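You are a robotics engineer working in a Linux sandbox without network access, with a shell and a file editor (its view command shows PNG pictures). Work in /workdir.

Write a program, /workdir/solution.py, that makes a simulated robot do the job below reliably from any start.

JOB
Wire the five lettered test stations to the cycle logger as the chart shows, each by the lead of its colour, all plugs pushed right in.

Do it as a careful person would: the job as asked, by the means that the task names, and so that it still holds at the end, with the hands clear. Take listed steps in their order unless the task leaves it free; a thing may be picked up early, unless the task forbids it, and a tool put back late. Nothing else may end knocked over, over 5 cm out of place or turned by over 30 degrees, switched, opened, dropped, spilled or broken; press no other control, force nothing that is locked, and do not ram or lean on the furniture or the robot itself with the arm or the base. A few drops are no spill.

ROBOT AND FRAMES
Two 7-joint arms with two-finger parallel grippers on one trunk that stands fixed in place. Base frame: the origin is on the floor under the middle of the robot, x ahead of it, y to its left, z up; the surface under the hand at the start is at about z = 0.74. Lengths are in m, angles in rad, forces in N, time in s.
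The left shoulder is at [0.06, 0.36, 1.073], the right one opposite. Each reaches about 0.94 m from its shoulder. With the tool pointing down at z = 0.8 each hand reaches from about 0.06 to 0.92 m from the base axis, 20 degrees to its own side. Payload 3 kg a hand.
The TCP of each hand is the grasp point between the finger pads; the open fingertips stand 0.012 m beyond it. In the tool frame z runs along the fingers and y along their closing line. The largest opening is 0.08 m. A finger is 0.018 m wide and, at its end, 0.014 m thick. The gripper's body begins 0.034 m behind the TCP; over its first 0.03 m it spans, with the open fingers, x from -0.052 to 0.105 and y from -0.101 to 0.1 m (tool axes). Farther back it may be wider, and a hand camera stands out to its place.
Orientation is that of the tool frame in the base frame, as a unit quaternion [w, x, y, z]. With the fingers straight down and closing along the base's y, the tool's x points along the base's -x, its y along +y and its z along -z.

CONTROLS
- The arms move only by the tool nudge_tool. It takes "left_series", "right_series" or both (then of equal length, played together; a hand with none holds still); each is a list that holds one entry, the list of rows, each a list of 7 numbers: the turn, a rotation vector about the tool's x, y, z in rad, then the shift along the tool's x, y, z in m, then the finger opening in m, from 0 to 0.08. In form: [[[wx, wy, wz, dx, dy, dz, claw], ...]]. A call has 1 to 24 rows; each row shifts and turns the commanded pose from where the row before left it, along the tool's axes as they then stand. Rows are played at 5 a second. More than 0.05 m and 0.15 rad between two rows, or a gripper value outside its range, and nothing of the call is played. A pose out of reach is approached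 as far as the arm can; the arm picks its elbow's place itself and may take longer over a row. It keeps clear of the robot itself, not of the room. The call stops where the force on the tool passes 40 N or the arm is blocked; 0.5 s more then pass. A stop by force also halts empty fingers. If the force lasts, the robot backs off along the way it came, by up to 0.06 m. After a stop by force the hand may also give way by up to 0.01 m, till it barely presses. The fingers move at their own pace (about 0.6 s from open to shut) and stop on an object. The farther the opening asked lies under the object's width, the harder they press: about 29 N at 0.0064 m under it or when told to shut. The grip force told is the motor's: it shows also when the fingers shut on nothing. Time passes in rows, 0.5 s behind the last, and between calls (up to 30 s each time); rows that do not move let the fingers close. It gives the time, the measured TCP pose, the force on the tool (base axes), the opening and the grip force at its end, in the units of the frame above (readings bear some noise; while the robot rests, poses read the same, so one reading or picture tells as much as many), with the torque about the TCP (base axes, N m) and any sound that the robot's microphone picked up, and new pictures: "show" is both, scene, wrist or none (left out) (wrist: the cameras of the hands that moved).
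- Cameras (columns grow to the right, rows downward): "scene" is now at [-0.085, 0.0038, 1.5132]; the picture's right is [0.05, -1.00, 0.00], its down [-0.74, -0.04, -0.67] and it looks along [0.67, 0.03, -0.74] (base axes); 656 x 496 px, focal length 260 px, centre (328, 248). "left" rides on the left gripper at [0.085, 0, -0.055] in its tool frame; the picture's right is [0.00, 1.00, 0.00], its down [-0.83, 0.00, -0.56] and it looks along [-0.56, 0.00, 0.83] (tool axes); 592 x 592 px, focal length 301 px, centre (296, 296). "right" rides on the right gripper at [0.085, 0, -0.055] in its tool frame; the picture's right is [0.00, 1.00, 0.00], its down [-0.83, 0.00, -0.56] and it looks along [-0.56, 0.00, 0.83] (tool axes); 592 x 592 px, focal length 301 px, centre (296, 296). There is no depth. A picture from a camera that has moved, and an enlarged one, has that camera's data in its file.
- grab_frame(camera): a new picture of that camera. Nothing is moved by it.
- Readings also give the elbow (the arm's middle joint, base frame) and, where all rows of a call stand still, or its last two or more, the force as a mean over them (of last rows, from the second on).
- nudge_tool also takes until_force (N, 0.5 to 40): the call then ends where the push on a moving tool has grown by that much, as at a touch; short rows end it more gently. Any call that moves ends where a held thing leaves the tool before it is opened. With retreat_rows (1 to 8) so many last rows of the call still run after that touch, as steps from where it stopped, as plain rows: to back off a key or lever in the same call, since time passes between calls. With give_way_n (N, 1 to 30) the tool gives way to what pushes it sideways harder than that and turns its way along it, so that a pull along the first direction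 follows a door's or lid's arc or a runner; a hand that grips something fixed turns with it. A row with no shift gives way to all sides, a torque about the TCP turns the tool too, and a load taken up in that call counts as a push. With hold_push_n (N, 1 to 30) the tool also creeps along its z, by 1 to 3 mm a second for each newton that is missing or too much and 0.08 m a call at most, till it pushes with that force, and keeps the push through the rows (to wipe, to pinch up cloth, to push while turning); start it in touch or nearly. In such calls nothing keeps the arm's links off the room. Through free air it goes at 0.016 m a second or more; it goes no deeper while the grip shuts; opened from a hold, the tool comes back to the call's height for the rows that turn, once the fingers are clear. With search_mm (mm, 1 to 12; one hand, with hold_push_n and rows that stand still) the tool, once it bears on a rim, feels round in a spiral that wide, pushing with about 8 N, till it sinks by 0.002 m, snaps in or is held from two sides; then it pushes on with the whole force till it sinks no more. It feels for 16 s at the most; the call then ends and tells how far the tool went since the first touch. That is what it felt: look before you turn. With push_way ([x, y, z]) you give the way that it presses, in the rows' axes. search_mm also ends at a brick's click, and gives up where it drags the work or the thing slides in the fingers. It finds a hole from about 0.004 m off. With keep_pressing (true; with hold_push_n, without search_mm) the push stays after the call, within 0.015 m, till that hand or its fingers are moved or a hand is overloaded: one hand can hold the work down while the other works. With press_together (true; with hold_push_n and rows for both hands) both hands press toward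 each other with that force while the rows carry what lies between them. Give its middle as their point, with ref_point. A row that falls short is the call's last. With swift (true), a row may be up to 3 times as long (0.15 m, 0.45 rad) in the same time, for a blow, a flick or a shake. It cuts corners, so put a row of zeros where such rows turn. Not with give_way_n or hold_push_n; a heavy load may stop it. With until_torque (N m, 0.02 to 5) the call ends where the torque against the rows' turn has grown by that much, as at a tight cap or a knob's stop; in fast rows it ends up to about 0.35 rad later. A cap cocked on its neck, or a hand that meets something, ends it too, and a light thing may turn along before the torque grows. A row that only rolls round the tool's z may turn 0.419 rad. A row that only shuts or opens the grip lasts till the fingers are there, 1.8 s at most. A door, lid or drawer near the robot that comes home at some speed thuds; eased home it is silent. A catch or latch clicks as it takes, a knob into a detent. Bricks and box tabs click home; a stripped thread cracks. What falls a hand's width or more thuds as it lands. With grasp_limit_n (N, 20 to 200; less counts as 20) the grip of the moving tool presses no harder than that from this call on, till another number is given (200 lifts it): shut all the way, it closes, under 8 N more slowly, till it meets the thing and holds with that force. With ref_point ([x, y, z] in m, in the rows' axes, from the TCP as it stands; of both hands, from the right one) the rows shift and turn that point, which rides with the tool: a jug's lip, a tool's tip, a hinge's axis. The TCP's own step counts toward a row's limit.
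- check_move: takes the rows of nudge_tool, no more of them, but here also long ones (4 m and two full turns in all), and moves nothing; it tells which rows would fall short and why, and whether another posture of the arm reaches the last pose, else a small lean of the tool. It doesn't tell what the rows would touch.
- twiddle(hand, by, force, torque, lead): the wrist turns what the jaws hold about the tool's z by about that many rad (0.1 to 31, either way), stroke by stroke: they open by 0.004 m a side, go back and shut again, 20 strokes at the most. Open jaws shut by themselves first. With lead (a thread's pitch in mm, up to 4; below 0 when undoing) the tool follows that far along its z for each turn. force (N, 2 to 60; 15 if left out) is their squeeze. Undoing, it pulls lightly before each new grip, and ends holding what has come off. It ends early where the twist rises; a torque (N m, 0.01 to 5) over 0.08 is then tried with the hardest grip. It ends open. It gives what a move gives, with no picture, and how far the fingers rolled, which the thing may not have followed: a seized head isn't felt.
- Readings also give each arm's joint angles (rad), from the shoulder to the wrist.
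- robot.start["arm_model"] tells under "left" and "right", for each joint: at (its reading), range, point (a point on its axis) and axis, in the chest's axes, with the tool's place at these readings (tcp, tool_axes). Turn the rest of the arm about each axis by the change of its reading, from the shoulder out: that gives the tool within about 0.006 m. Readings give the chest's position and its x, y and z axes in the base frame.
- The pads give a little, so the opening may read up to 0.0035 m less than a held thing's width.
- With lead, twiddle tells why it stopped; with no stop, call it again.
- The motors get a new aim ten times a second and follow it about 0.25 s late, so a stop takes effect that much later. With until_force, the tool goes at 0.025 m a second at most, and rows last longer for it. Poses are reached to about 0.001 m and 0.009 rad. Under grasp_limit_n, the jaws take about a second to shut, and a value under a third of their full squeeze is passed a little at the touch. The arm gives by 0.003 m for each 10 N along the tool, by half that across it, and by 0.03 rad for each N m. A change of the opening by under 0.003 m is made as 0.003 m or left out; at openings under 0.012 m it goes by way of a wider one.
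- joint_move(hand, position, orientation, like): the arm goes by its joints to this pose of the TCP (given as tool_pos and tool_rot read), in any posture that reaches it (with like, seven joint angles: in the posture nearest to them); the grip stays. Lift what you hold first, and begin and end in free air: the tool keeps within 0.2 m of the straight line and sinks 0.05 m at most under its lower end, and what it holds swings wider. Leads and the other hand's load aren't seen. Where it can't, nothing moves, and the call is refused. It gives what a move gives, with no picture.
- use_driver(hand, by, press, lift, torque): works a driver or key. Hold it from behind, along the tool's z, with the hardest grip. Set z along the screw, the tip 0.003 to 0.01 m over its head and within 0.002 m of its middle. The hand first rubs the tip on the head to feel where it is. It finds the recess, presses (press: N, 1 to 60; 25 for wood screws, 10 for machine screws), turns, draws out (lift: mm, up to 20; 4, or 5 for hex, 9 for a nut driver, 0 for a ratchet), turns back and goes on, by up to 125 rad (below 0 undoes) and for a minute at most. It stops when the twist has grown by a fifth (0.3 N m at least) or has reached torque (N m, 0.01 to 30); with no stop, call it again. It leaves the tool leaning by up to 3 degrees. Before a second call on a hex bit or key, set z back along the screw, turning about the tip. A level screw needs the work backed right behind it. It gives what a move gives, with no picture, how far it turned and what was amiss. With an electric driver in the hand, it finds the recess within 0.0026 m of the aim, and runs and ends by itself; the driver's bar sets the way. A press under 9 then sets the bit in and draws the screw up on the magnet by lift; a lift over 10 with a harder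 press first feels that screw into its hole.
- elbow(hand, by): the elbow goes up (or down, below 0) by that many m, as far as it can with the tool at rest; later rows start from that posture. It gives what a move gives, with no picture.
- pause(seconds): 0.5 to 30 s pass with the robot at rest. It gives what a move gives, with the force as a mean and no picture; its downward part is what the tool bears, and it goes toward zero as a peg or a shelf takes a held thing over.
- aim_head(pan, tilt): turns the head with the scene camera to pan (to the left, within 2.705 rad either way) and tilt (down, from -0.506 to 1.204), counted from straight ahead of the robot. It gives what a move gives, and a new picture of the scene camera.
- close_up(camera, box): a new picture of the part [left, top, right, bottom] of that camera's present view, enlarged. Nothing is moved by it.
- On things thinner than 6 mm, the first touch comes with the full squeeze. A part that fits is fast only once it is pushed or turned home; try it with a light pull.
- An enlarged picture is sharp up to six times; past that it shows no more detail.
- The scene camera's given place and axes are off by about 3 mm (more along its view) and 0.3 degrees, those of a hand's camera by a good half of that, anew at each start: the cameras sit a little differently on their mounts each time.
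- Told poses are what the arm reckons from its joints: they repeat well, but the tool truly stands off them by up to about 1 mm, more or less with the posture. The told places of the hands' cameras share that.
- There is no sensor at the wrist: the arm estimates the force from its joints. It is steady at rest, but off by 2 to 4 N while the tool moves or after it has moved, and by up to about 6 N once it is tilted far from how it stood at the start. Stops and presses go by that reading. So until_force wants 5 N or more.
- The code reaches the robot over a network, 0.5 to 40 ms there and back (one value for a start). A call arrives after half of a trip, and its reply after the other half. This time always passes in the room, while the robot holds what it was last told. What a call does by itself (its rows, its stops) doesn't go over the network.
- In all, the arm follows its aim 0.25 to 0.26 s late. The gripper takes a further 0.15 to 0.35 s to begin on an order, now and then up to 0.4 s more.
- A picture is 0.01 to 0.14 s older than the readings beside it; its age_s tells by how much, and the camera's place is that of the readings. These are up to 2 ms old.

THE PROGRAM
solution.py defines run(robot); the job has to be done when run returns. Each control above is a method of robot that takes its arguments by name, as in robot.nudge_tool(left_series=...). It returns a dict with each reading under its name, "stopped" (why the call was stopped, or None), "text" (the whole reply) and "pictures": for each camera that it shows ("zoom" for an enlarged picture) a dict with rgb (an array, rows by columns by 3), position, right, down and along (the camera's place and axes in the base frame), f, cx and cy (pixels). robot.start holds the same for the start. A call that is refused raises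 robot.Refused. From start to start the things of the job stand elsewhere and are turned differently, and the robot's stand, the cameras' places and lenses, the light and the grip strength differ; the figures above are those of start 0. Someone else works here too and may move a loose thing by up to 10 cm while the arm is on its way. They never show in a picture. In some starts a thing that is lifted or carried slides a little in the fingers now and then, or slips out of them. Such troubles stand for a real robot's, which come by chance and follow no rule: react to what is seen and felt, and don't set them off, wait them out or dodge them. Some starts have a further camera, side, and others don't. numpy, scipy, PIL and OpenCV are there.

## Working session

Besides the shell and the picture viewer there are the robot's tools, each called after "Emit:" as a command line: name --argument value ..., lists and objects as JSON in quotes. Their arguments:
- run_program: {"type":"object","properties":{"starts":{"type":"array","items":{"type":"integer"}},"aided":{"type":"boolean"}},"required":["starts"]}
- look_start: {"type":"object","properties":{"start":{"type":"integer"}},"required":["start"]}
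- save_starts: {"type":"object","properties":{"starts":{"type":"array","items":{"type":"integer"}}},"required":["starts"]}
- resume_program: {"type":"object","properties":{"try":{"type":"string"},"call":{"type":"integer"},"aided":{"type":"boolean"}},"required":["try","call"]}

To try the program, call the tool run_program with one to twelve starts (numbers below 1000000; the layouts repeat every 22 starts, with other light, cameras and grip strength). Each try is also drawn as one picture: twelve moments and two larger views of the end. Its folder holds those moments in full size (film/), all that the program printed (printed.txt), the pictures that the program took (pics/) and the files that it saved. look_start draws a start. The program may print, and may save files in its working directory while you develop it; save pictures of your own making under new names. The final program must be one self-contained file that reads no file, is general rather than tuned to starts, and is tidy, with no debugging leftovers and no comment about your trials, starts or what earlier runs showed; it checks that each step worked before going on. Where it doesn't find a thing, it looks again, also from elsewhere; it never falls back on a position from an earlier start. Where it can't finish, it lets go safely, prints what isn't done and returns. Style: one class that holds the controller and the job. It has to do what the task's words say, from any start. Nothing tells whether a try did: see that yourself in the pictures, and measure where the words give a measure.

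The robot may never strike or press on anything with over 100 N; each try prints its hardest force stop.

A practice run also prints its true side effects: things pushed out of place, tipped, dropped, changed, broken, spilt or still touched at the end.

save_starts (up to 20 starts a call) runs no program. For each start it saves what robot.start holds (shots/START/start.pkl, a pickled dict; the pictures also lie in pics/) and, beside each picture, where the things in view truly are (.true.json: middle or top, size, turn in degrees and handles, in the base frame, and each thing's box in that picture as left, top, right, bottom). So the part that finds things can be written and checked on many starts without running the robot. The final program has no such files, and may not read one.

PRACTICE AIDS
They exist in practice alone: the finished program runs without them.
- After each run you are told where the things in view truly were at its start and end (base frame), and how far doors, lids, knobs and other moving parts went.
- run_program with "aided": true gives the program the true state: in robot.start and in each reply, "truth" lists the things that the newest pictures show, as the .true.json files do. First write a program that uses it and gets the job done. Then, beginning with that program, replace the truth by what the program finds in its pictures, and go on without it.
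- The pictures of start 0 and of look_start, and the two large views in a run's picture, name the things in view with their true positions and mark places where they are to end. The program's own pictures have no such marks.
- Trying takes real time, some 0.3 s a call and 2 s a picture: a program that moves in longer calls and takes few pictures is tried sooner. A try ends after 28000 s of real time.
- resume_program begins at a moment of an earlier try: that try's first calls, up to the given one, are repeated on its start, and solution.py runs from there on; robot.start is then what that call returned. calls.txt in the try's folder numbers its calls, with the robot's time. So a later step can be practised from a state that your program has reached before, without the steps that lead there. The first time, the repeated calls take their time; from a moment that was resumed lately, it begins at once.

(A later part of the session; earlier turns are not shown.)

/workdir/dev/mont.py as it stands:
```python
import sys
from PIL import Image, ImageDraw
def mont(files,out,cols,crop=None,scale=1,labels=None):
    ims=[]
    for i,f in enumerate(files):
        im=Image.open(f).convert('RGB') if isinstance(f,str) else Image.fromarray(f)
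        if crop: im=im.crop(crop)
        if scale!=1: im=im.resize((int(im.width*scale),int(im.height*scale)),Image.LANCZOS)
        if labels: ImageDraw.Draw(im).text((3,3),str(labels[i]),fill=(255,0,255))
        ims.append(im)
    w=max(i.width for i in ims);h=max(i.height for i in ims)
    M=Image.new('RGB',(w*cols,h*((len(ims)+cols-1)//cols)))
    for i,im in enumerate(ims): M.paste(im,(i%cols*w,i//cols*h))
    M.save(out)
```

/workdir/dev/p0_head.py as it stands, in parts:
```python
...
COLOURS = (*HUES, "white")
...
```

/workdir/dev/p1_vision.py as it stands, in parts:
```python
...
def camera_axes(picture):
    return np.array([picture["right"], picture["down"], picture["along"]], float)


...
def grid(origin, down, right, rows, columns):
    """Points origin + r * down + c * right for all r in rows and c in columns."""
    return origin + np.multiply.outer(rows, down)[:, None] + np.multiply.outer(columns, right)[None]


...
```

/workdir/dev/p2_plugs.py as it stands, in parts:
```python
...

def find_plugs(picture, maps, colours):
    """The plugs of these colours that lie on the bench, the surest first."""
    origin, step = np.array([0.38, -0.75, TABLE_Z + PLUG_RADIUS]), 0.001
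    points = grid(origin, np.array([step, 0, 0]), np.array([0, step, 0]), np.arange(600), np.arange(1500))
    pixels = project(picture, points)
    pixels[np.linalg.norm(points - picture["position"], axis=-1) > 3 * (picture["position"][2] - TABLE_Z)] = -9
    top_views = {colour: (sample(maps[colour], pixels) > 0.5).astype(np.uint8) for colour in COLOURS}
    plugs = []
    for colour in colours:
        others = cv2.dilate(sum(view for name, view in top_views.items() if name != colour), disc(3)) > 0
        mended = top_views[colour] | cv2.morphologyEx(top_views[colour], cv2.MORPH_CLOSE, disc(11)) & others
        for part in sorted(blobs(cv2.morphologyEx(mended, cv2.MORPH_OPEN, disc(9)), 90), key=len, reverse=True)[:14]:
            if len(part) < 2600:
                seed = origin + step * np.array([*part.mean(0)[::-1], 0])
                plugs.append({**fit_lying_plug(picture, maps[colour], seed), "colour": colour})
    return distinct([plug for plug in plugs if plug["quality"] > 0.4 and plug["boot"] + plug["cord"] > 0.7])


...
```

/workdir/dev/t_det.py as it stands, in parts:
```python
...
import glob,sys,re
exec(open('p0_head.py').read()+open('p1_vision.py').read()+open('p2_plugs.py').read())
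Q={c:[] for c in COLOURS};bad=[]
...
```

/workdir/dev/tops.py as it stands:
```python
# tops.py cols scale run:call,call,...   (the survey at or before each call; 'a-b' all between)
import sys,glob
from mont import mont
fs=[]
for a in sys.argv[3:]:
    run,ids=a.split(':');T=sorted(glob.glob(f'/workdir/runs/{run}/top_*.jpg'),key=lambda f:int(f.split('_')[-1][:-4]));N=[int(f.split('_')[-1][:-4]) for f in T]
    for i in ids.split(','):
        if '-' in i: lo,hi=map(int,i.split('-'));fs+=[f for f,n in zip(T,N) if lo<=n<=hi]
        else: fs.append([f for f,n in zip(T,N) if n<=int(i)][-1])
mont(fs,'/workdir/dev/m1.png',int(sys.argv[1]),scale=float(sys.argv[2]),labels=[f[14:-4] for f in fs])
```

Emit:
run_program --starts '[24,25,27,28,29,30,31,32,33]'

```text
start 24: the program ran to its end; ended at 1038 s after 426 calls; force stops 0; side effects: none; picture: runs/016_start24/film.png
truly, at the start (base frame, m): yellow test lead middle [0.599, 0.108, 0.744]; yellow plug middle [0.68, 0.181, 0.747], turned -63.0 degrees; yellow plug middle [0.706, 0.122, 0.748], turned -68.0 degrees; red test lead middle [0.505, 0.32, 0.74]; red plug middle [0.611, 0.323, 0.747], turned -104.0 degrees; red plug middle [0.598, 0.269, 0.747], turned -104.0 degrees; white test lead middle [0.554, -0.226, 0.743]; white plug middle [0.617, -0.14, 0.747], turned -55.0 degrees; white plug middle [0.653, -0.184, 0.747], turned -51.0 degrees; blue test lead middle [0.619, 0.026, 0.744]; blue plug middle [0.722, -0.004, 0.747], turned -123.0 degrees; blue plug middle [0.693, -0.052, 0.747], turned -122.0 degrees; orange test lead middle [0.538, -0.26, 0.742]; orange plug middle [0.64, -0.29, 0.747], turned -120.0 degrees; orange plug middle [0.612, -0.339, 0.747], turned -121.0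 degrees
truly, at the end (base frame, m): yellow test lead middle [0.66, 0.143, 0.756]; yellow plug middle [0.757, 0.24, 0.782], turned -90.0 degrees; yellow plug middle [0.757, 0.055, 0.782], turned -90.0 degrees; red test lead middle [0.66, 0.075, 0.758]; red plug middle [0.757, 0.17, 0.782], turned -90.0 degrees; red plug middle [0.757, -0.025, 0.782], turned -90.0 degrees; white test lead middle [0.664, -0.029, 0.757]; white plug middle [0.757, -0.14, 0.782], turned -91.0 degrees; blue test lead middle [0.664, -0.095, 0.756]; blue plug middle [0.757, 0.015, 0.782], turned -90.0 degrees; blue plug middle [0.757, -0.21, 0.782], turned -90.0 degrees; orange test lead middle [0.661, -0.177, 0.758]; orange plug middle [0.757, -0.065, 0.782], turned -90.0 degrees; orange plug middle [0.757, -0.28, 0.782], turned -90.0 degrees
op yp b3 wp wC wp bD y2 yA rp rB r4 w1 oE o5 real 1920 cpu 173

start 25: the program did not end by itself; ended at 51 s after 27 calls; force stops 0; side effects: none; picture: runs/016_start25/film.png
truly, at the start (base frame, m): yellow test lead middle [0.512, 0.171, 0.743]; yellow plug middle [0.619, 0.174, 0.747], turned -103.0 degrees; yellow plug middle [0.606, 0.119, 0.747], turned -103.0 degrees; red test lead middle [0.56, 0.418, 0.743]; red plug middle [0.664, 0.395, 0.747], turned -117.0 degrees; red plug middle [0.639, 0.345, 0.747], turned -117.0 degrees; white test lead middle [0.504, -0.131, 0.745]; white plug middle [0.609, -0.11, 0.747], turned -95.0 degrees; white plug middle [0.606, -0.168, 0.748], turned -95.0 degrees; blue test lead middle [0.521, -0.031, 0.743]; blue plug middle [0.593, 0.048, 0.747], turned -58.0 degrees; blue plug middle [0.623, 0.0, 0.747], turned -58.0 degrees; orange test lead middle [0.525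, -0.198, 0.744]; orange plug middle [0.624, -0.239, 0.747], turned -127.0 degrees; orange plug middle [0.593, -0.282, 0.747], turned -127.0 degrees
truly, at the end (base frame, m): yellow test lead middle [0.512, 0.171, 0.743]; yellow plug middle [0.619, 0.174, 0.747], turned -103.0 degrees; yellow plug middle [0.606, 0.119, 0.747], turned -103.0 degrees; red test lead middle [0.56, 0.418, 0.743]; red plug middle [0.664, 0.395, 0.747], turned -117.0 degrees; red plug middle [0.639, 0.345, 0.747], turned -117.0 degrees; white test lead middle [0.504, -0.131, 0.745]; white plug middle [0.609, -0.11, 0.747], turned -95.0 degrees; white plug middle [0.606, -0.168, 0.748], turned -95.0 degrees; blue test lead middle [0.521, -0.031, 0.743]; blue plug middle [0.593, 0.048, 0.747], turned -58.0 degrees; blue plug middle [0.623, 0.0, 0.747], turned -58.0 degrees; orange test lead middle [0.525, -0.198, 0.744]; orange plug middle [0.624, -0.239, 0.747], turned -127.0 degrees; orange plug middle [0.593, -0.282, 0.747], turned -127.0 degrees; wiring chart middle [1.024, 0.053, 0.873], turned -86.0 degrees

start 27: the program ran to its end; ended at 942 s after 406 calls; force stops 0; side effects: none; picture: runs/016_start27/film.png
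truly, at the start (base frame, m): yellow test lead middle [0.542, 0.097, 0.744]; yellow plug middle [0.632, 0.158, 0.747], turned -66.0 degrees; yellow plug middle [0.647, 0.105, 0.747], turned -73.0 degrees; red test lead middle [0.517, 0.431, 0.743]; red plug middle [0.624, 0.436, 0.747], turned -102.0 degrees; red plug middle [0.612, 0.381, 0.747], turned -102.0 degrees; white test lead middle [0.572, -0.082, 0.744]; white plug middle [0.677, -0.095, 0.747], turned -112.0 degrees; white plug middle [0.66, -0.145, 0.747], turned -112.0 degrees; blue test lead middle [0.551, 0.01, 0.744]; blue plug middle [0.653, 0.049, 0.747], turned -81.0 degrees; blue plug middle [0.66, -0.022, 0.747], turned -94.0 degrees; orange test lead middle [0.629, -0.308, 0.743]; orange plug middle [0.731, -0.341, 0.747], turned -123.0 degrees; orange plug middle [0.701, -0.388, 0.747], turned -123.0 degrees
truly, at the end (base frame, m): yellow test lead middle [0.609, 0.195, 0.755]; yellow plug middle [0.707, 0.29, 0.782], turned -90.0 degrees; yellow plug middle [0.707, 0.105, 0.782], turned -90.0 degrees; red test lead middle [0.622, 0.113, 0.778]; red plug middle [0.707, 0.025, 0.782], turned -90.0 degrees; red plug middle [0.707, 0.22, 0.782], turned -90.0 degrees; white test lead middle [0.615, 0.027, 0.757]; white plug middle [0.707, 0.145, 0.782], turned -90.0 degrees; white plug middle [0.707, -0.09, 0.782], turned -90.0 degrees; blue test lead middle [0.616, -0.037, 0.756]; blue plug middle [0.707, 0.065, 0.782], turned -90.0 degrees; blue plug middle [0.707, -0.16, 0.782], turned -90.0 degrees; orange test lead middle [0.622, -0.114, 0.775]; orange plug middle [0.707, -0.23, 0.782], turned -91.0 degrees; orange plug middle [0.707, -0.015, 0.782], turned -90.0 degrees
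bp y2 yA bp rB oE wp wC w1 b3 bD r4 o5 real 1824 cpu 156

start 28: the program did not end by itself; ended at 113 s after 57 calls; force stops 0; side effects: none; picture: runs/016_start28/film.png
truly, at the start (base frame, m): yellow test lead middle [0.592, 0.282, 0.743]; yellow plug middle [0.699, 0.244, 0.747], turned -119.0 degrees; yellow plug middle [0.655, 0.202, 0.747], turned -125.0 degrees; red test lead middle [0.639, 0.441, 0.743]; red plug middle [0.746, 0.45, 0.747], turned -100.0 degrees; red plug middle [0.736, 0.395, 0.747], turned -100.0 degrees; white test lead middle [0.523, -0.128, 0.742]; white plug middle [0.611, -0.066, 0.747], turned -70.0 degrees; white plug middle [0.629, -0.119, 0.747], turned -69.0 degrees; blue test lead middle [0.578, 0.134, 0.743]; blue plug middle [0.686, 0.135, 0.747], turned -102.0 degrees; blue plug middle [0.67, 0.08, 0.747], turned -107.0 degrees; orange test lead middle [0.572, -0.218, 0.743]; orange plug middle [0.678, -0.206, 0.747], turned -98.0 degrees; orange plug middle [0.669, -0.262, 0.747], turned -99.0 degrees
truly, at the end (base frame, m): yellow test lead middle [0.612, 0.288, 0.752]; yellow plug middle [0.757, 0.29, 0.782], turned -90.0 degrees; yellow plug middle [0.655, 0.202, 0.747], turned -124.0 degrees; red test lead middle [0.639, 0.441, 0.743]; red plug middle [0.746, 0.45, 0.747], turned -100.0 degrees; red plug middle [0.736, 0.395, 0.747], turned -100.0 degrees; white test lead middle [0.523, -0.128, 0.742]; white plug middle [0.611, -0.066, 0.747], turned -70.0 degrees; white plug middle [0.629, -0.119, 0.747], turned -69.0 degrees; blue test lead middle [0.578, 0.134, 0.743]; blue plug middle [0.686, 0.135, 0.747], turned -102.0 degrees; blue plug middle [0.67, 0.08, 0.747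], turned -107.0 degrees; orange test lead middle [0.572, -0.218, 0.743]; orange plug middle [0.678, -0.206, 0.747], turned -98.0 degrees; orange plug middle [0.669, -0.262, 0.747], turned -99.0 degrees; wiring chart middle [1.029, 0.134, 0.873], turned -93.0 degrees
yA

start 29: the program did not end by itself; ended at 322 s after 129 calls; force stops 0; side effects: none; picture: runs/016_start29/film.png
truly, at the start (base frame, m): yellow test lead middle [0.514, 0.172, 0.743]; yellow plug middle [0.616, 0.204, 0.747], turned -88.0 degrees; yellow plug middle [0.618, 0.148, 0.747], turned -88.0 degrees; red test lead middle [0.584, 0.345, 0.743]; red plug middle [0.657, 0.423, 0.747], turned -58.0 degrees; red plug middle [0.687, 0.375, 0.747], turned -58.0 degrees; white test lead middle [0.497, -0.157, 0.743]; white plug middle [0.595, -0.11, 0.747], turned -78.0 degrees; white plug middle [0.604, -0.167, 0.747], turned -83.0 degrees; blue test lead middle [0.518, -0.025, 0.743]; blue plug middle [0.599, 0.042, 0.747], turned -63.0 degrees; blue plug middle [0.626, -0.008, 0.747], turned -68.0 degrees; orange test lead middle [0.526, -0.381, 0.743]; orange plug middle [0.605, -0.31, 0.747], turned -63.0 degrees; orange plug middle [0.63, -0.36, 0.747], turned -63.0 degrees
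truly, at the end (base frame, m): yellow test lead middle [0.514, 0.172, 0.743]; yellow plug middle [0.616, 0.204, 0.747], turned -88.0 degrees; yellow plug middle [0.618, 0.148, 0.747], turned -88.0 degrees; red test lead middle [0.548, 0.372, 0.743]; red plug middle [0.657, 0.424, 0.747], turned -71.0 degrees; red plug middle [0.646, 0.35, 0.747], turned -88.0 degrees; white test lead middle [0.497, -0.156, 0.743]; white plug middle [0.595, -0.11, 0.747], turned -78.0 degrees; white plug middle [0.604, -0.167, 0.747], turned -83.0 degrees; blue test lead middle [0.518, -0.025, 0.743]; blue plug middle [0.599, 0.042, 0.747], turned -63.0 degrees; blue plug middle [0.626, -0.008, 0.747], turned -68.0 degrees; orange test lead middle [0.576, -0.259, 0.751]; orange plug middle [0.707, -0.23, 0.782], turned -90.0 degrees; orange plug middle [0.643, -0.352, 0.747], turned -122.0 degrees
rp oE op op

start 30: the program did not end by itself; ended at 159 s after 66 calls; force stops 0; side effects: none; picture: runs/016_start30/film.png
truly, at the start (base frame, m): yellow test lead middle [0.495, 0.147, 0.743]; yellow plug middle [0.598, 0.173, 0.747], turned -91.0 degrees; yellow plug middle [0.597, 0.117, 0.747], turned -91.0 degrees; red test lead middle [0.67, 0.439, 0.743]; red plug middle [0.77, 0.399, 0.747], turned -127.0 degrees; red plug middle [0.736, 0.354, 0.747], turned -127.0 degrees; white test lead middle [0.561, -0.182, 0.743]; white plug middle [0.664, -0.153, 0.748], turned -90.0 degrees; white plug middle [0.664, -0.209, 0.747], turned -89.0 degrees; blue test lead middle [0.562, -0.096, 0.744]; blue plug middle [0.653, -0.038, 0.747], turned -73.0 degrees; blue plug middle [0.669, -0.091, 0.747], turned -73.0 degrees; orange test lead middle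 [0.645, -0.42, 0.743]; orange plug middle [0.742, -0.374, 0.747], turned -80.0 degrees; orange plug middle [0.751, -0.43, 0.747], turned -80.0 degrees
truly, at the end (base frame, m): yellow test lead middle [0.495, 0.147, 0.743]; yellow plug middle [0.598, 0.173, 0.747], turned -91.0 degrees; yellow plug middle [0.597, 0.117, 0.747], turned -91.0 degrees; red test lead middle [0.67, 0.439, 0.743]; red plug middle [0.77, 0.399, 0.747], turned -127.0 degrees; red plug middle [0.736, 0.354, 0.747], turned -127.0 degrees; white test lead middle [0.518, -0.181, 0.743]; white plug middle [0.572, -0.101, 0.747], turned -60.0 degrees; white plug middle [0.664, -0.208, 0.747], turned -94.0 degrees; blue test lead middle [0.515, 0.032, 0.743]; blue plug middle [0.648, -0.033, 0.747], turned -114.0 degrees; blue plug middle [0.532, -0.044, 0.747], turned -136.0 degrees; orange test lead middle [0.645, -0.42, 0.743]; orange plug middle [0.742, -0.374, 0.747], turned -80.0 degrees; orange plug middle [0.751, -0.43, 0.747], turned -80.0 degrees
wp bp

start 31: the program ran to its end; ended at 1065 s after 436 calls; force stops 0; side effects: none; picture: runs/016_start31/film.png
truly, at the start (base frame, m): yellow test lead middle [0.526, 0.186, 0.743]; yellow plug middle [0.633, 0.182, 0.747], turned -107.0 degrees; yellow plug middle [0.616, 0.128, 0.747], turned -107.0 degrees; red test lead middle [0.423, 0.324, 0.731]; red plug middle [0.526, 0.348, 0.747], turned -92.0 degrees; red plug middle [0.524, 0.293, 0.747], turned -92.0 degrees; white test lead middle [0.539, -0.105, 0.744]; white plug middle [0.638, -0.063, 0.747], turned -79.0 degrees; white plug middle [0.645, -0.117, 0.747], turned -82.0 degrees; blue test lead middle [0.564, -0.01, 0.743]; blue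 plug middle [0.658, 0.042, 0.747], turned -76.0 degrees; blue plug middle [0.671, -0.012, 0.747], turned -76.0 degrees; orange test lead middle [0.664, -0.317, 0.743]; orange plug middle [0.766, -0.286, 0.747], turned -88.0 degrees; orange plug middle [0.768, -0.342, 0.747], turned -88.0 degrees
truly, at the end (base frame, m): yellow test lead middle [0.609, 0.196, 0.757]; yellow plug middle [0.707, 0.29, 0.782], turned -90.0 degrees; yellow plug middle [0.707, 0.105, 0.782], turned -90.0 degrees; red test lead middle [0.625, 0.114, 0.78]; red plug middle [0.707, 0.025, 0.782], turned -90.0 degrees; red plug middle [0.707, 0.22, 0.782], turned -90.0 degrees; white test lead middle [0.62, 0.037, 0.771]; white plug middle [0.707, -0.09, 0.782], turned -91.0 degrees; white plug middle [0.707, 0.145, 0.782], turned -90.0 degrees; blue test lead middle [0.613, -0.052, 0.756]; blue plug middle [0.707, 0.065, 0.782], turned -90.0 degrees; blue plug middle [0.707, -0.16, 0.782], turned -90.0 degrees; orange test lead middle [0.621, -0.117, 0.776]; orange plug middle [0.707, -0.23, 0.782], turned -90.0 degrees; orange plug middle [0.707, -0.015, 0.782], turned -90.0 degrees
ot oE bD rp y2 yA rB bp bp wC wp b3 r4 w1 o5 real 1883 cpu 139

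start 32: the program ran to its end; ended at 1175 s after 475 calls; force stops 0; side effects: none; picture: runs/016_start32/film.png
truly, at the start (base frame, m): yellow test lead middle [0.529, 0.241, 0.743]; yellow plug middle [0.634, 0.26, 0.747], turned -95.0 degrees; yellow plug middle [0.629, 0.204, 0.747], turned -95.0 degrees; red test lead middle [0.483, 0.39, 0.742]; red plug middle [0.59, 0.394, 0.747], turned -103.0 degrees; red plug middle [0.577, 0.34, 0.747], turned -103.0 degrees; white test lead middle [0.572, -0.025, 0.743]; white plug middle [0.681, -0.023, 0.747], turned -101.0 degrees; white plug middle [0.665, -0.075, 0.747], turned -103.0 degrees; blue test lead middle [0.561, 0.059, 0.745]; blue plug middle [0.641, 0.124, 0.747], turned -65.0 degrees; blue plug middle [0.67, 0.079, 0.747], turned -67.0 degrees; orange test lead middle [0.447, -0.201, 0.738]; orange plug middle [0.55, -0.228, 0.747], turned -120.0 degrees; orange plug middle [0.522, -0.276, 0.747], turned -120.0 degrees
truly, at the end (base frame, m): yellow test lead middle [0.609, 0.246, 0.757]; yellow plug middle [0.707, 0.34, 0.782], turned -90.0 degrees; yellow plug middle [0.707, 0.155, 0.782], turned -90.0 degrees; red test lead middle [0.614, 0.172, 0.776]; red plug middle [0.707, 0.075, 0.782], turned -90.0 degrees; red plug middle [0.707, 0.27, 0.782], turned -90.0 degrees; white test lead middle [0.615, 0.074, 0.758]; white plug middle [0.707, 0.195, 0.782], turned -90.0 degrees; white plug middle [0.707, -0.04, 0.782], turned -90.0 degrees; blue test lead middle [0.613, 0.009, 0.757]; blue plug middle [0.707, 0.115, 0.782], turned -90.0 degrees; blue plug middle [0.707, -0.11, 0.782], turned -90.0 degrees; orange test lead middle [0.612, -0.075, 0.756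]; orange plug middle [0.707, 0.035, 0.782], turned -90.0 degrees; orange plug middle [0.707, -0.18, 0.782], turned -90.0 degrees
bp b3 wp wC wp wp y2 yp rB yA bp w1 op oE o5 bD r4 real 2060 cpu 203

start 33: the program ran to its end; ended at 1272 s after 522 calls; force stops 0; side effects: none; picture: runs/016_start33/film.png
truly, at the start (base frame, m): yellow test lead middle [0.522, 0.178, 0.743]; yellow plug middle [0.627, 0.196, 0.747], turned -96.0 degrees; yellow plug middle [0.622, 0.14, 0.747], turned -96.0 degrees; red test lead middle [0.662, 0.401, 0.743]; red plug middle [0.762, 0.439, 0.747], turned -84.0 degrees; red plug middle [0.767, 0.383, 0.747], turned -84.0 degrees; white test lead middle [0.559, -0.229, 0.745]; white plug middle [0.649, -0.17, 0.747], turned -71.0 degrees; white plug middle [0.666, -0.223, 0.748], turned -73.0 degrees; blue test lead middle [0.565, 0.021, 0.743]; blue plug middle [0.653, 0.082, 0.747], turned -70.0 degrees; blue plug middle [0.672, 0.029, 0.747], turned -70.0 degrees; orange test lead middle [0.566, -0.281, 0.743]; orange plug middle [0.672, -0.278, 0.747], turned -104.0 degrees; orange plug middle [0.66, -0.331, 0.747], turned -103.0 degrees
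truly, at the end (base frame, m): yellow test lead middle [0.609, 0.192, 0.758]; yellow plug middle [0.707, 0.29, 0.782], turned -90.0 degrees; yellow plug middle [0.707, 0.105, 0.782], turned -90.0 degrees; red test lead middle [0.608, 0.12, 0.774]; red plug middle [0.707, 0.025, 0.782], turned -90.0 degrees; red plug middle [0.707, 0.22, 0.782], turned -90.0 degrees; white test lead middle [0.614, 0.025, 0.759]; white plug middle [0.707, 0.145, 0.782], turned -89.0 degrees; white plug middle [0.707, -0.09, 0.782], turned -91.0 degrees; blue test lead middle [0.614, -0.043, 0.755]; blue plug middle [0.707, 0.065, 0.782], turned -90.0 degrees; blue plug middle [0.707, -0.16, 0.782], turned -90.0 degrees; orange test lead middle [0.611, -0.124, 0.759]; orange plug middle [0.707, -0.015, 0.782], turned -90.0 degrees; orange plug middle [0.707, -0.23, 0.782], turned -90.0 degrees
bp rB rt rp rp b3 rp bp y2 yT yA wp wC w1 bD r4 op oE o5 real 2180 cpu 202
```

```bash
cd /workdir/runs; for s in 25 28 29 30; do echo "== $s"; cat 016_start$s/printed.txt | tail -15; tail -4 016_start$s/log.txt | cut -c1-220; tail -3 016_start$s/calls.txt | cut -c1-200; ls 016_start$s | head -20 | tr '\n' ' '; done
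```

```text
== 25
[23] job {0: 'yellow', 1: 'red', 7: 'white', 8: 'blue', 9: 'orange', 2: 'white', 3: 'yellow', 4: 'blue', 5: 'red', 6: 'orange'} [0.722  0.0656 0.782 ] 0.0016929385007688656 {'left': array([-0.0029,  0.0015,  0.002 ]), 'r
[25] survey red(0.666,0.397,-27|0.82,0.8,1.0) red(0.641,0.347,-27|0.82,0.7,1.0) orange(0.589,-0.279,-38|0.70,0.7,1.0) orange(0.621,-0.237,-37|0.62,0.7,1.0) yellow(0.619,0.175,-13|0.73,0.7,1.0) yellow(0.606,0.120,-14|0.72
[25] ties o<w01 b<w00 w<o01
[25] plan 13.35 wL>C oR>(0.15,-0.40) wR>(0.11,-0.35) oL>E yR>2 yL>A rR>B bL>3 bR>D oR>5 rL>4 wR>1
25 22.2 s close_up
26 50.6 s nudge_tool
27 50.6 s close_up
calls.txt film film.png log.txt pics printed.txt solution.py top_025.jpg == 28
yA [55] survey red(0.741,0.454,-10|0.85,1.0,1.0) red(0.731,0.399,-10|0.83,1.0,1.0) orange(0.669,-0.264,-8|0.77,1.0,1.0) orange(0.677,-0.208,-8|0.77,1.0,1.0) yellow(0.652,0.203,-34|0.81,1.0,1.0) blue(0.667,0.081,-17|0.84,1.0
[55] ties o<w00
[55] plan 6.19 bR>(0.19,-0.01) bL>3 wR>C wL>1 bR>D yR>2 rR>B rL>4 oR>E oL>5
[56] fly [-0.003  -0.0012 -0.0004] left
55 97.3 s close_up
56 113.0 s nudge_tool
57 113.1 s close_up
calls.txt film film.png grasp_027.jpg line_039.jpg log.txt pics printed.txt solution.py top_025.jpg top_055.jpg == 29
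rp oE op op [111] grasp orange(0.642,-0.352,-31|0.95,1.0,1.0) cost 0.02 behind 0.005 yaw -31 tilt 18
[115] down [0.     0.0005 0.0001] [ 0.5 -1.2  0.3]
[116] grip 0.0131 [-0.0001  0.0005  0.    ] [ 0.5 -1.2  0.2]
[123] result right orange (0.08,-0.42) True
127 321.8 s nudge_tool
128 321.9 s close_up
129 322.4 s close_up
calls.txt film film.png grasp_027.jpg grasp_047.jpg grasp_091.jpg grasp_111.jpg line_058.jpg line_072.jpg log.txt pics printed.txt solution.py top_025.jpg top_045.jpg top_089.jpg top_109.jpg == 30
wp bp [51] down [0.0004 0.0003 0.0007] [-0.4 -0.7  1. ]
[52] grip 0.013 [0.0004 0.0003 0.0008] [-0.3 -0.6  1.2]
[59] result right blue (0.19,-0.06) True
[63] posture [0.682, -0.4, -0.855, 2.398, -0.347, 1.044, 0.042] [-0.073, -0.267, -0.143, 2.417, -0.049, 0.991, -0.187]
64 157.7 s joint_move
65 158.0 s close_up
66 158.6 s close_up
calls.txt film film.png grasp_027.jpg grasp_047.jpg log.txt pics printed.txt solution.py top_025.jpg top_045.jpg 
```

```bash
free -m; cat /sys/fs/cgroup/memory.max /sys/fs/cgroup/memory.peak /sys/fs/cgroup/memory.events 2>/dev/null; ulimit -a | grep -E "memory|processes"; dmesg 2>/dev/null | tail -5; cd /workdir/runs; ls -la --time-style=full-iso 016_start25/log.txt 016_start2[89]/log.txt 016_start30/log.txt 016_start24/log.txt 016_start27/log.txt 016_start3[123]/log.txt; for s in 25 28 29 30; do ls -la --time-style=full-iso 016_start$s/pics | tail -1;  ls -la --time-style=full-iso 016_start$s/pics | sed -n 4p; done
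```

```text
               total        used        free      shared  buff/cache   available
Mem:            3984         295        3784          13          58        3689
Swap:              0           0           0
max locked memory           (kbytes, -l) 8192
max memory size             (kbytes, -m) unlimited
max user processes                  (-u) 15873
virtual memory              (kbytes, -v) unlimited
-rw-r--r-- 1 agent agent 13547 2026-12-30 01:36:54.012589205 +0000 016_start24/log.txt
-rw-r--r-- 1 agent agent  1388 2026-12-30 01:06:55.240513336 +0000 016_start25/log.txt
-rw-r--r-- 1 agent agent 12647 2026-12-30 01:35:18.304585168 +0000 016_start27/log.txt
-rw-r--r-- 1 agent agent  2505 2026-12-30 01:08:25.985265175 +0000 016_start28/log.txt
-rw-r--r-- 1 agent agent  4685 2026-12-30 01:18:58.924543860 +0000 016_start29/log.txt
-rw-r--r-- 1 agent agent  2604 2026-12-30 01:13:19.664529550 +0000 016_start30/log.txt
-rw-r--r-- 1 agent agent 13828 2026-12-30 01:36:01.540586992 +0000 016_start31/log.txt
-rw-r--r-- 1 agent agent 14877 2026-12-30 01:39:27.728595689 +0000 016_start32/log.txt
-rw-r--r-- 1 agent agent 16567 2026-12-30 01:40:57.612599480 +0000 016_start33/log.txt
-rw-r--r-- 1 agent agent 504676 1970-01-01 00:00:00.000000000 +0000 032_zoom.png
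-rw-r--r-- 1 agent agent    196 1970-01-01 00:00:00.000000000 +0000 000_left.json
-rw-r--r-- 1 agent agent 398923 1970-01-01 00:00:00.000000000 +0000 071_zoom.png
-rw-r--r-- 1 agent agent    195 1970-01-01 00:00:00.000000000 +0000 000_left.json
-rw-r--r-- 1 agent agent 486329 1970-01-01 00:00:00.000000000 +0000 155_zoom.png
-rw-r--r-- 1 agent agent    195 1970-01-01 00:00:00.000000000 +0000 000_left.json
-rw-r--r-- 1 agent agent 402701 1970-01-01 00:00:00.000000000 +0000 082_zoom.png
-rw-r--r-- 1 agent agent    197 1970-01-01 00:00:00.000000000 +0000 000_left.json
```

```bash
cd /workdir/dev; python - <<'EOF'
s=open('p2_plugs.py').read()
a=s.index('    points = grid(origin, np.array([step, 0, 0])');b=s.index('    plugs = []\n')
s=s[:a]+'''    top_views = {colour: (top_view(picture, maps[colour], origin, step, (600, 1500)) > 0.5).astype(np.uint8)
                 for colour in COLOURS}
'''+s[b:]
s=s.replace('''def find_plugs(''','''def top_view(picture, image, origin, step, shape):
    """An image of the picture laid on the level of the origin, with rows along x and columns along y.
    What is seen too aslant is blank."""
    offset = origin - picture["position"]
    lens = np.array([[picture["f"], 0, picture["cx"] - 0.5], [0, picture["f"], picture["cy"] - 0.5], [0, 0, 1]])
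    warp = lens @ camera_axes(picture) @ np.column_stack([[0, step, 0], [step, 0, 0], offset])
    view = cv2.warpPerspective(image, warp, shape[::-1], flags=cv2.INTER_LINEAR | cv2.WARP_INVERSE_MAP)
    rows, columns = np.ogrid[:shape[0], :shape[1]]
    return view * ((offset[0] + step * rows) ** 2 + (offset[1] + step * columns) ** 2 < 8 * offset[2] ** 2)


def find_plugs(''')
open('p2_plugs.py','w').write(s)
EOF
python t_mem.py | head -12
for s in 24 27 31 32 33; do grep -E "\] (ring|seat|again)" ../runs/016_start$s/log.txt | awk '{printf "%s ", $0}' | sed 's/\[[0-9]*\] //g; s/seat //g' | cut -c1-700; echo; done
python tops.py 3 0.78 016_start33:0-420
```

```text
import 101 MB peak; now 102 cpu 0.5
state 181 MB peak; now 109 cpu 0.8
survey 181 MB peak; now 146 cpu 1.9
6.22
plan 181 MB peak; now 168 cpu 16.6
survey 187 MB peak; now 188 cpu 17.6
7.41
plan 208 MB peak; now 208 cpu 34.4
survey 208 MB peak; now 209 cpu 35.5
9.61
plan 211 MB peak; now 211 cpu 56.8
lead_line CacheInfo(hits=1694357, misses=13016, maxsize=8000, currsize=8000)
ring left [0.7711 0.0615 0.782 ] [ 0.0003 -0.0059  0.0001] 0.9999999875000001 ring left [0.771  0.1018 0.782 ] [-0.     -0.0063  0.    ] 0.9999999875000001 ring left [0.771  0.1766 0.782 ] [ 0.0009 -0.0066  0.    ] 0.9999999875000001 ring left [0.771  0.2468 0.782 ] [ 0.0013 -0.0068 -0.    ] 0.9999999875000001 ring right [ 0.7712 -0.2748  0.782 ] [ 0.0002 -0.0059  0.    ] 0.9999999875000001 ring right [ 0.7711 -0.1334  0.782 ] [ 0.0005 -0.0075 -0.    ] 0.9999999875000001 ring right [ 0.7712 -0.2037  0.782 ] [ 0.0003 -0.0072 -0.    ] 0.9999999875000001 A -1.0 0.98 B -1.0 1.0 1 -1.5 0.99 2 -1.5 0.98 3 -1.5 0.99 4 -1.0 0.93 5 -2.0 0.99 C -0.5 0.95 D -1.5 1.0 E -1.5 0.99 

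ring left [0.7303 0.1001 0.782 ] [-0.0086  0.0051  0.    ] 0.9999999875000001 ring left [0.7294 0.1399 0.782 ] [-0.0075  0.0052  0.0001] 0.9999999875000001 ring left [0.7284 0.215  0.782 ] [-0.0062  0.0049 -0.    ] 0.9999999875000001 ring left [0.7272 0.284  0.782 ] [-0.0051  0.0059 -0.    ] 0.9999999875000001 ring right [ 0.7329 -0.2352  0.782 ] [-0.0107  0.0059 -0.    ] 0.9999999875000001 ring right [ 0.7329 -0.1653  0.782 ] [-0.0109  0.006  -0.    ] 0.9999999875000001 ring right [ 0.7315 -0.0943  0.782 ] [-0.0097  0.005  -0.    ] 0.9999999875000001 A -0.5 0.99 B -1.0 0.99 1 -2.0 0.99 2 -2.0 1.0 3 -4.0 0.99 4 -0.5 1.0 5 -2.0 1.0 C -1.0 1.0 D -1.0 1.0 E -1.0 1.0 

ring left [0.7231 0.1057 0.782 ] [-0.0022 -0.0001  0.0001] 0.9999999875000001 ring left [0.7231 0.1467 0.782 ] [-0.0023 -0.001  -0.    ] 0.9999999875000001 ring left [0.7231 0.2224 0.782 ] [-0.0022 -0.0019 -0.    ] 0.9999999875000001 ring left [0.7231 0.2927 0.782 ] [-0.0023 -0.0023 -0.    ] 0.9999999875000001 ring left [0.7231 0.2224 0.782 ] [ 0.0137  0.0019 -0.0001] 0.31249999609375007 ring right [ 0.7244 -0.2324  0.782 ] [-0.0037  0.0031 -0.    ] 0.9999999875000001 ring right [ 0.7244 -0.162   0.782 ] [-0.0035  0.0026 -0.    ] 0.9999999875000001 ring right [ 0.7244 -0.0906  0.782 ] [-0.0034  0.0011  0.    ] 0.9999999875000001 A -0.5 1.0 B -0.5 0.99 1 -1.5 1.0 2 -1.0 0.99 3 -1.0 1.0 4 -1.5

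ring left [0.7199 0.1509 0.782 ] [0.0021 0.0038 0.0001] 0.9999999875000001 ring left [0.7199 0.191  0.782 ] [0.0022 0.0036 0.    ] 0.9999999875000001 ring left [0.7199 0.2658 0.782 ] [0.0023 0.0038 0.    ] 0.9999999875000001 ring left [0.7199 0.3362 0.782 ] [ 0.0023  0.0035 -0.    ] 0.9999999875000001 ring right [ 0.7212 -0.1841  0.782 ] [ 0.      0.0041 -0.    ] 0.9999999875000001 ring right [ 0.7212 -0.1146  0.782 ] [-0.      0.0045 -0.    ] 0.9999999875000001 ring right [ 0.7212 -0.0442  0.782 ] [-0.0001  0.004  -0.    ] 0.9999999875000001 A -1.5 1.0 B -1.0 0.99 1 -2.0 1.0 2 -2.0 1.0 3 -2.5 1.0 4 -2.5 1.0 5 -0.5 0.99 C 0.0 1.0 D 0.0 1.0 E -0.5 1.0 

ring left [0.7325 0.1087 0.782 ] [-0.0108 -0.0046  0.0001] 0.9999999875000001 ring left [0.7325 0.1491 0.782 ] [-0.0109 -0.0051  0.    ] 0.9999999875000001 ring left [0.7324 0.2243 0.782 ] [-0.0104 -0.0053 -0.    ] 0.9999999875000001 ring left [0.7323 0.2951 0.782 ] [-0.0102 -0.0061  0.    ] 0.9999999875000001 ring right [ 0.7344 -0.2288  0.782 ] [-0.0139 -0.0016 -0.    ] 0.9999999875000001 ring right [ 0.7343 -0.1584  0.782 ] [-0.0138 -0.0019 -0.    ] 0.9999999875000001 ring right [ 0.7328 -0.088   0.782 ] [-0.0124 -0.0025 -0.    ] 0.9999999875000001 A -1.5 0.99 B -1.0 1.0 1 -3.0 1.0 2 -2.5 0.99 3 -3.0 1.0 4 -2.5 1.0 5 -1.0 0.99 C -0.5 1.0 D -0.5 1.0 E -0.5 1.0 
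```

View /workdir/dev/m1.png

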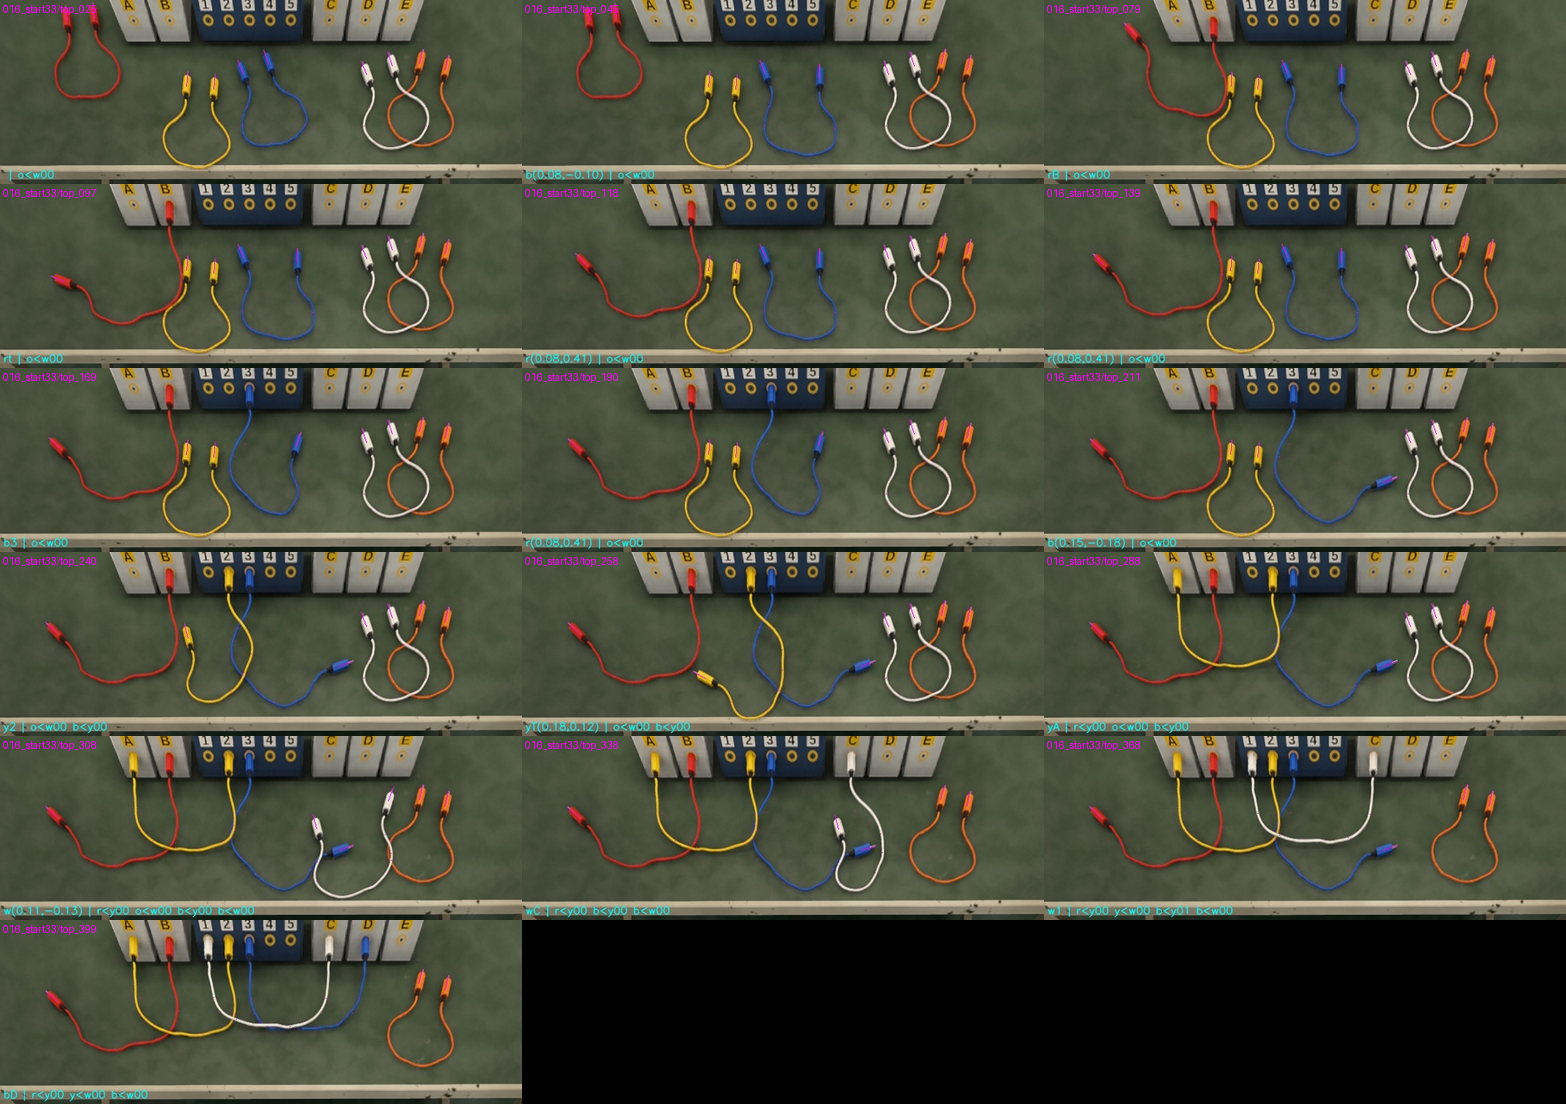

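```bash
cd /workdir/dev; awk 'length>120{print FILENAME":"FNR": "$0}' p0_head.py p1_vision.py p2_plugs.py p2b_plan.py p3_job.py; grep -n "    def do_job" -A 36 p3_job.py
```

```text
p2_plugs.py:169:     step, other_step, apart = np.diff(first)[:, None], np.diff(second), second[:-1] - first[:-1, None] + 1e-6 * np.exp(1j)
p3_job.py:266:         halves = [self.look("scene", box_corners((0.65, 0.05 - 0.05 * side, TABLE_Z), (0.9, 0.05 + 0.52 * side, TABLE_Z)))
p3_job.py:366:             return {colour: [plug for plug in distinct(seen) if plug["colour"] == colour][:wanted[colour]] for colour in wanted}
p3_job.py:388:             return np.max([sample(maps[colour], project(picture, self.on_bench(points))) for picture, maps in self.sights], 0)
p3_job.py:399:             ease = 0.008 + views[COLOURS[number]] + 0.02 * np.max(list(views.values()), 0) + 0.1 * (cells.real < -BENCH_DEPTH)
p3_job.py:401:             first, last = (np.linspace(body[0], body[3], 0 if is_seat(place) else 22) for body, place in zip(bodies, pair))
p3_job.py:406:             raised = sum(is_seat(place) * ramp(-along, -0.15, -0.01) for place, along in zip(pair, (marks, marks[::-1])))
p3_job.py:466:                       for grasp in self.grasps(hand, plug["colour"], [sight], point, yaw, behind, (0.0, TILT), (0, np.pi))]
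p3_job.py:497:         poses = [(start[0] + share * (end[0] - start[0]), turn(share * spin) @ start[1]) for share in np.linspace(0.2, 1, 5)]
p3_job.py:514:         for swing, length in itertools.product(np.radians(np.arange(-90, 91, 15) if on_plug else np.arange(-45, 46, 15)),
p3_job.py:526:                     + 5 * sum(encloses(lead, place) for lead in uppers) + 3 * (math.dist(centre[:2], plug["centre"][:2]) < 0.015)
p3_job.py:527:                     + 100 * sum(max(abs(self.flat(tcp) - spot(end)) + grasp.behind - 0.33, 0) for end in ends if is_seat(end)))
p3_job.py:769:             return self.tow(hand, plug, sight, [self.leads[tie.upper] for tie in self.ties if COLOURS[tie.lower] == colour])
792:    def do_job(self):
793-        for hand in HANDS:
794-            self.go_home(hand)
795-            self.calibrate(hand)
796-        if not self.read_job():
797-            print("Not done: the sockets and the chart could not be read.")
798-            return
799-        self.refine_rig()
800-        self.note("job", self.wanted, self.sockets[4], self.yaw, self.lens_offset)
801-        for _ in range(32):
802-            if len(self.plugged) == len(self.wanted):
803-                if self.inspect():
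804-                    break
805-                continue
806-            snags = self.snags.total()
807-            plug, goal = self.next_move(self.survey())
808-            if plug is None:
809-                if self.inspect():
810-                    break
811-                continue
812-            hand = self.choose_hand(plug, goal)
813-            done = self.work_on(hand, plug, goal)
814-            self.note("result", hand, plug["colour"], goal, done)
815-            self.let_go(hand)
816-            self.go_home(hand)
817-            if self.snags.total() > snags:
818-                self.inspect()
819-        self.next_move(self.survey()) if len(self.plugged) == 10 else 0
820-
821-
822-def run(robot):
823-    Wiring(robot).do_job()
```

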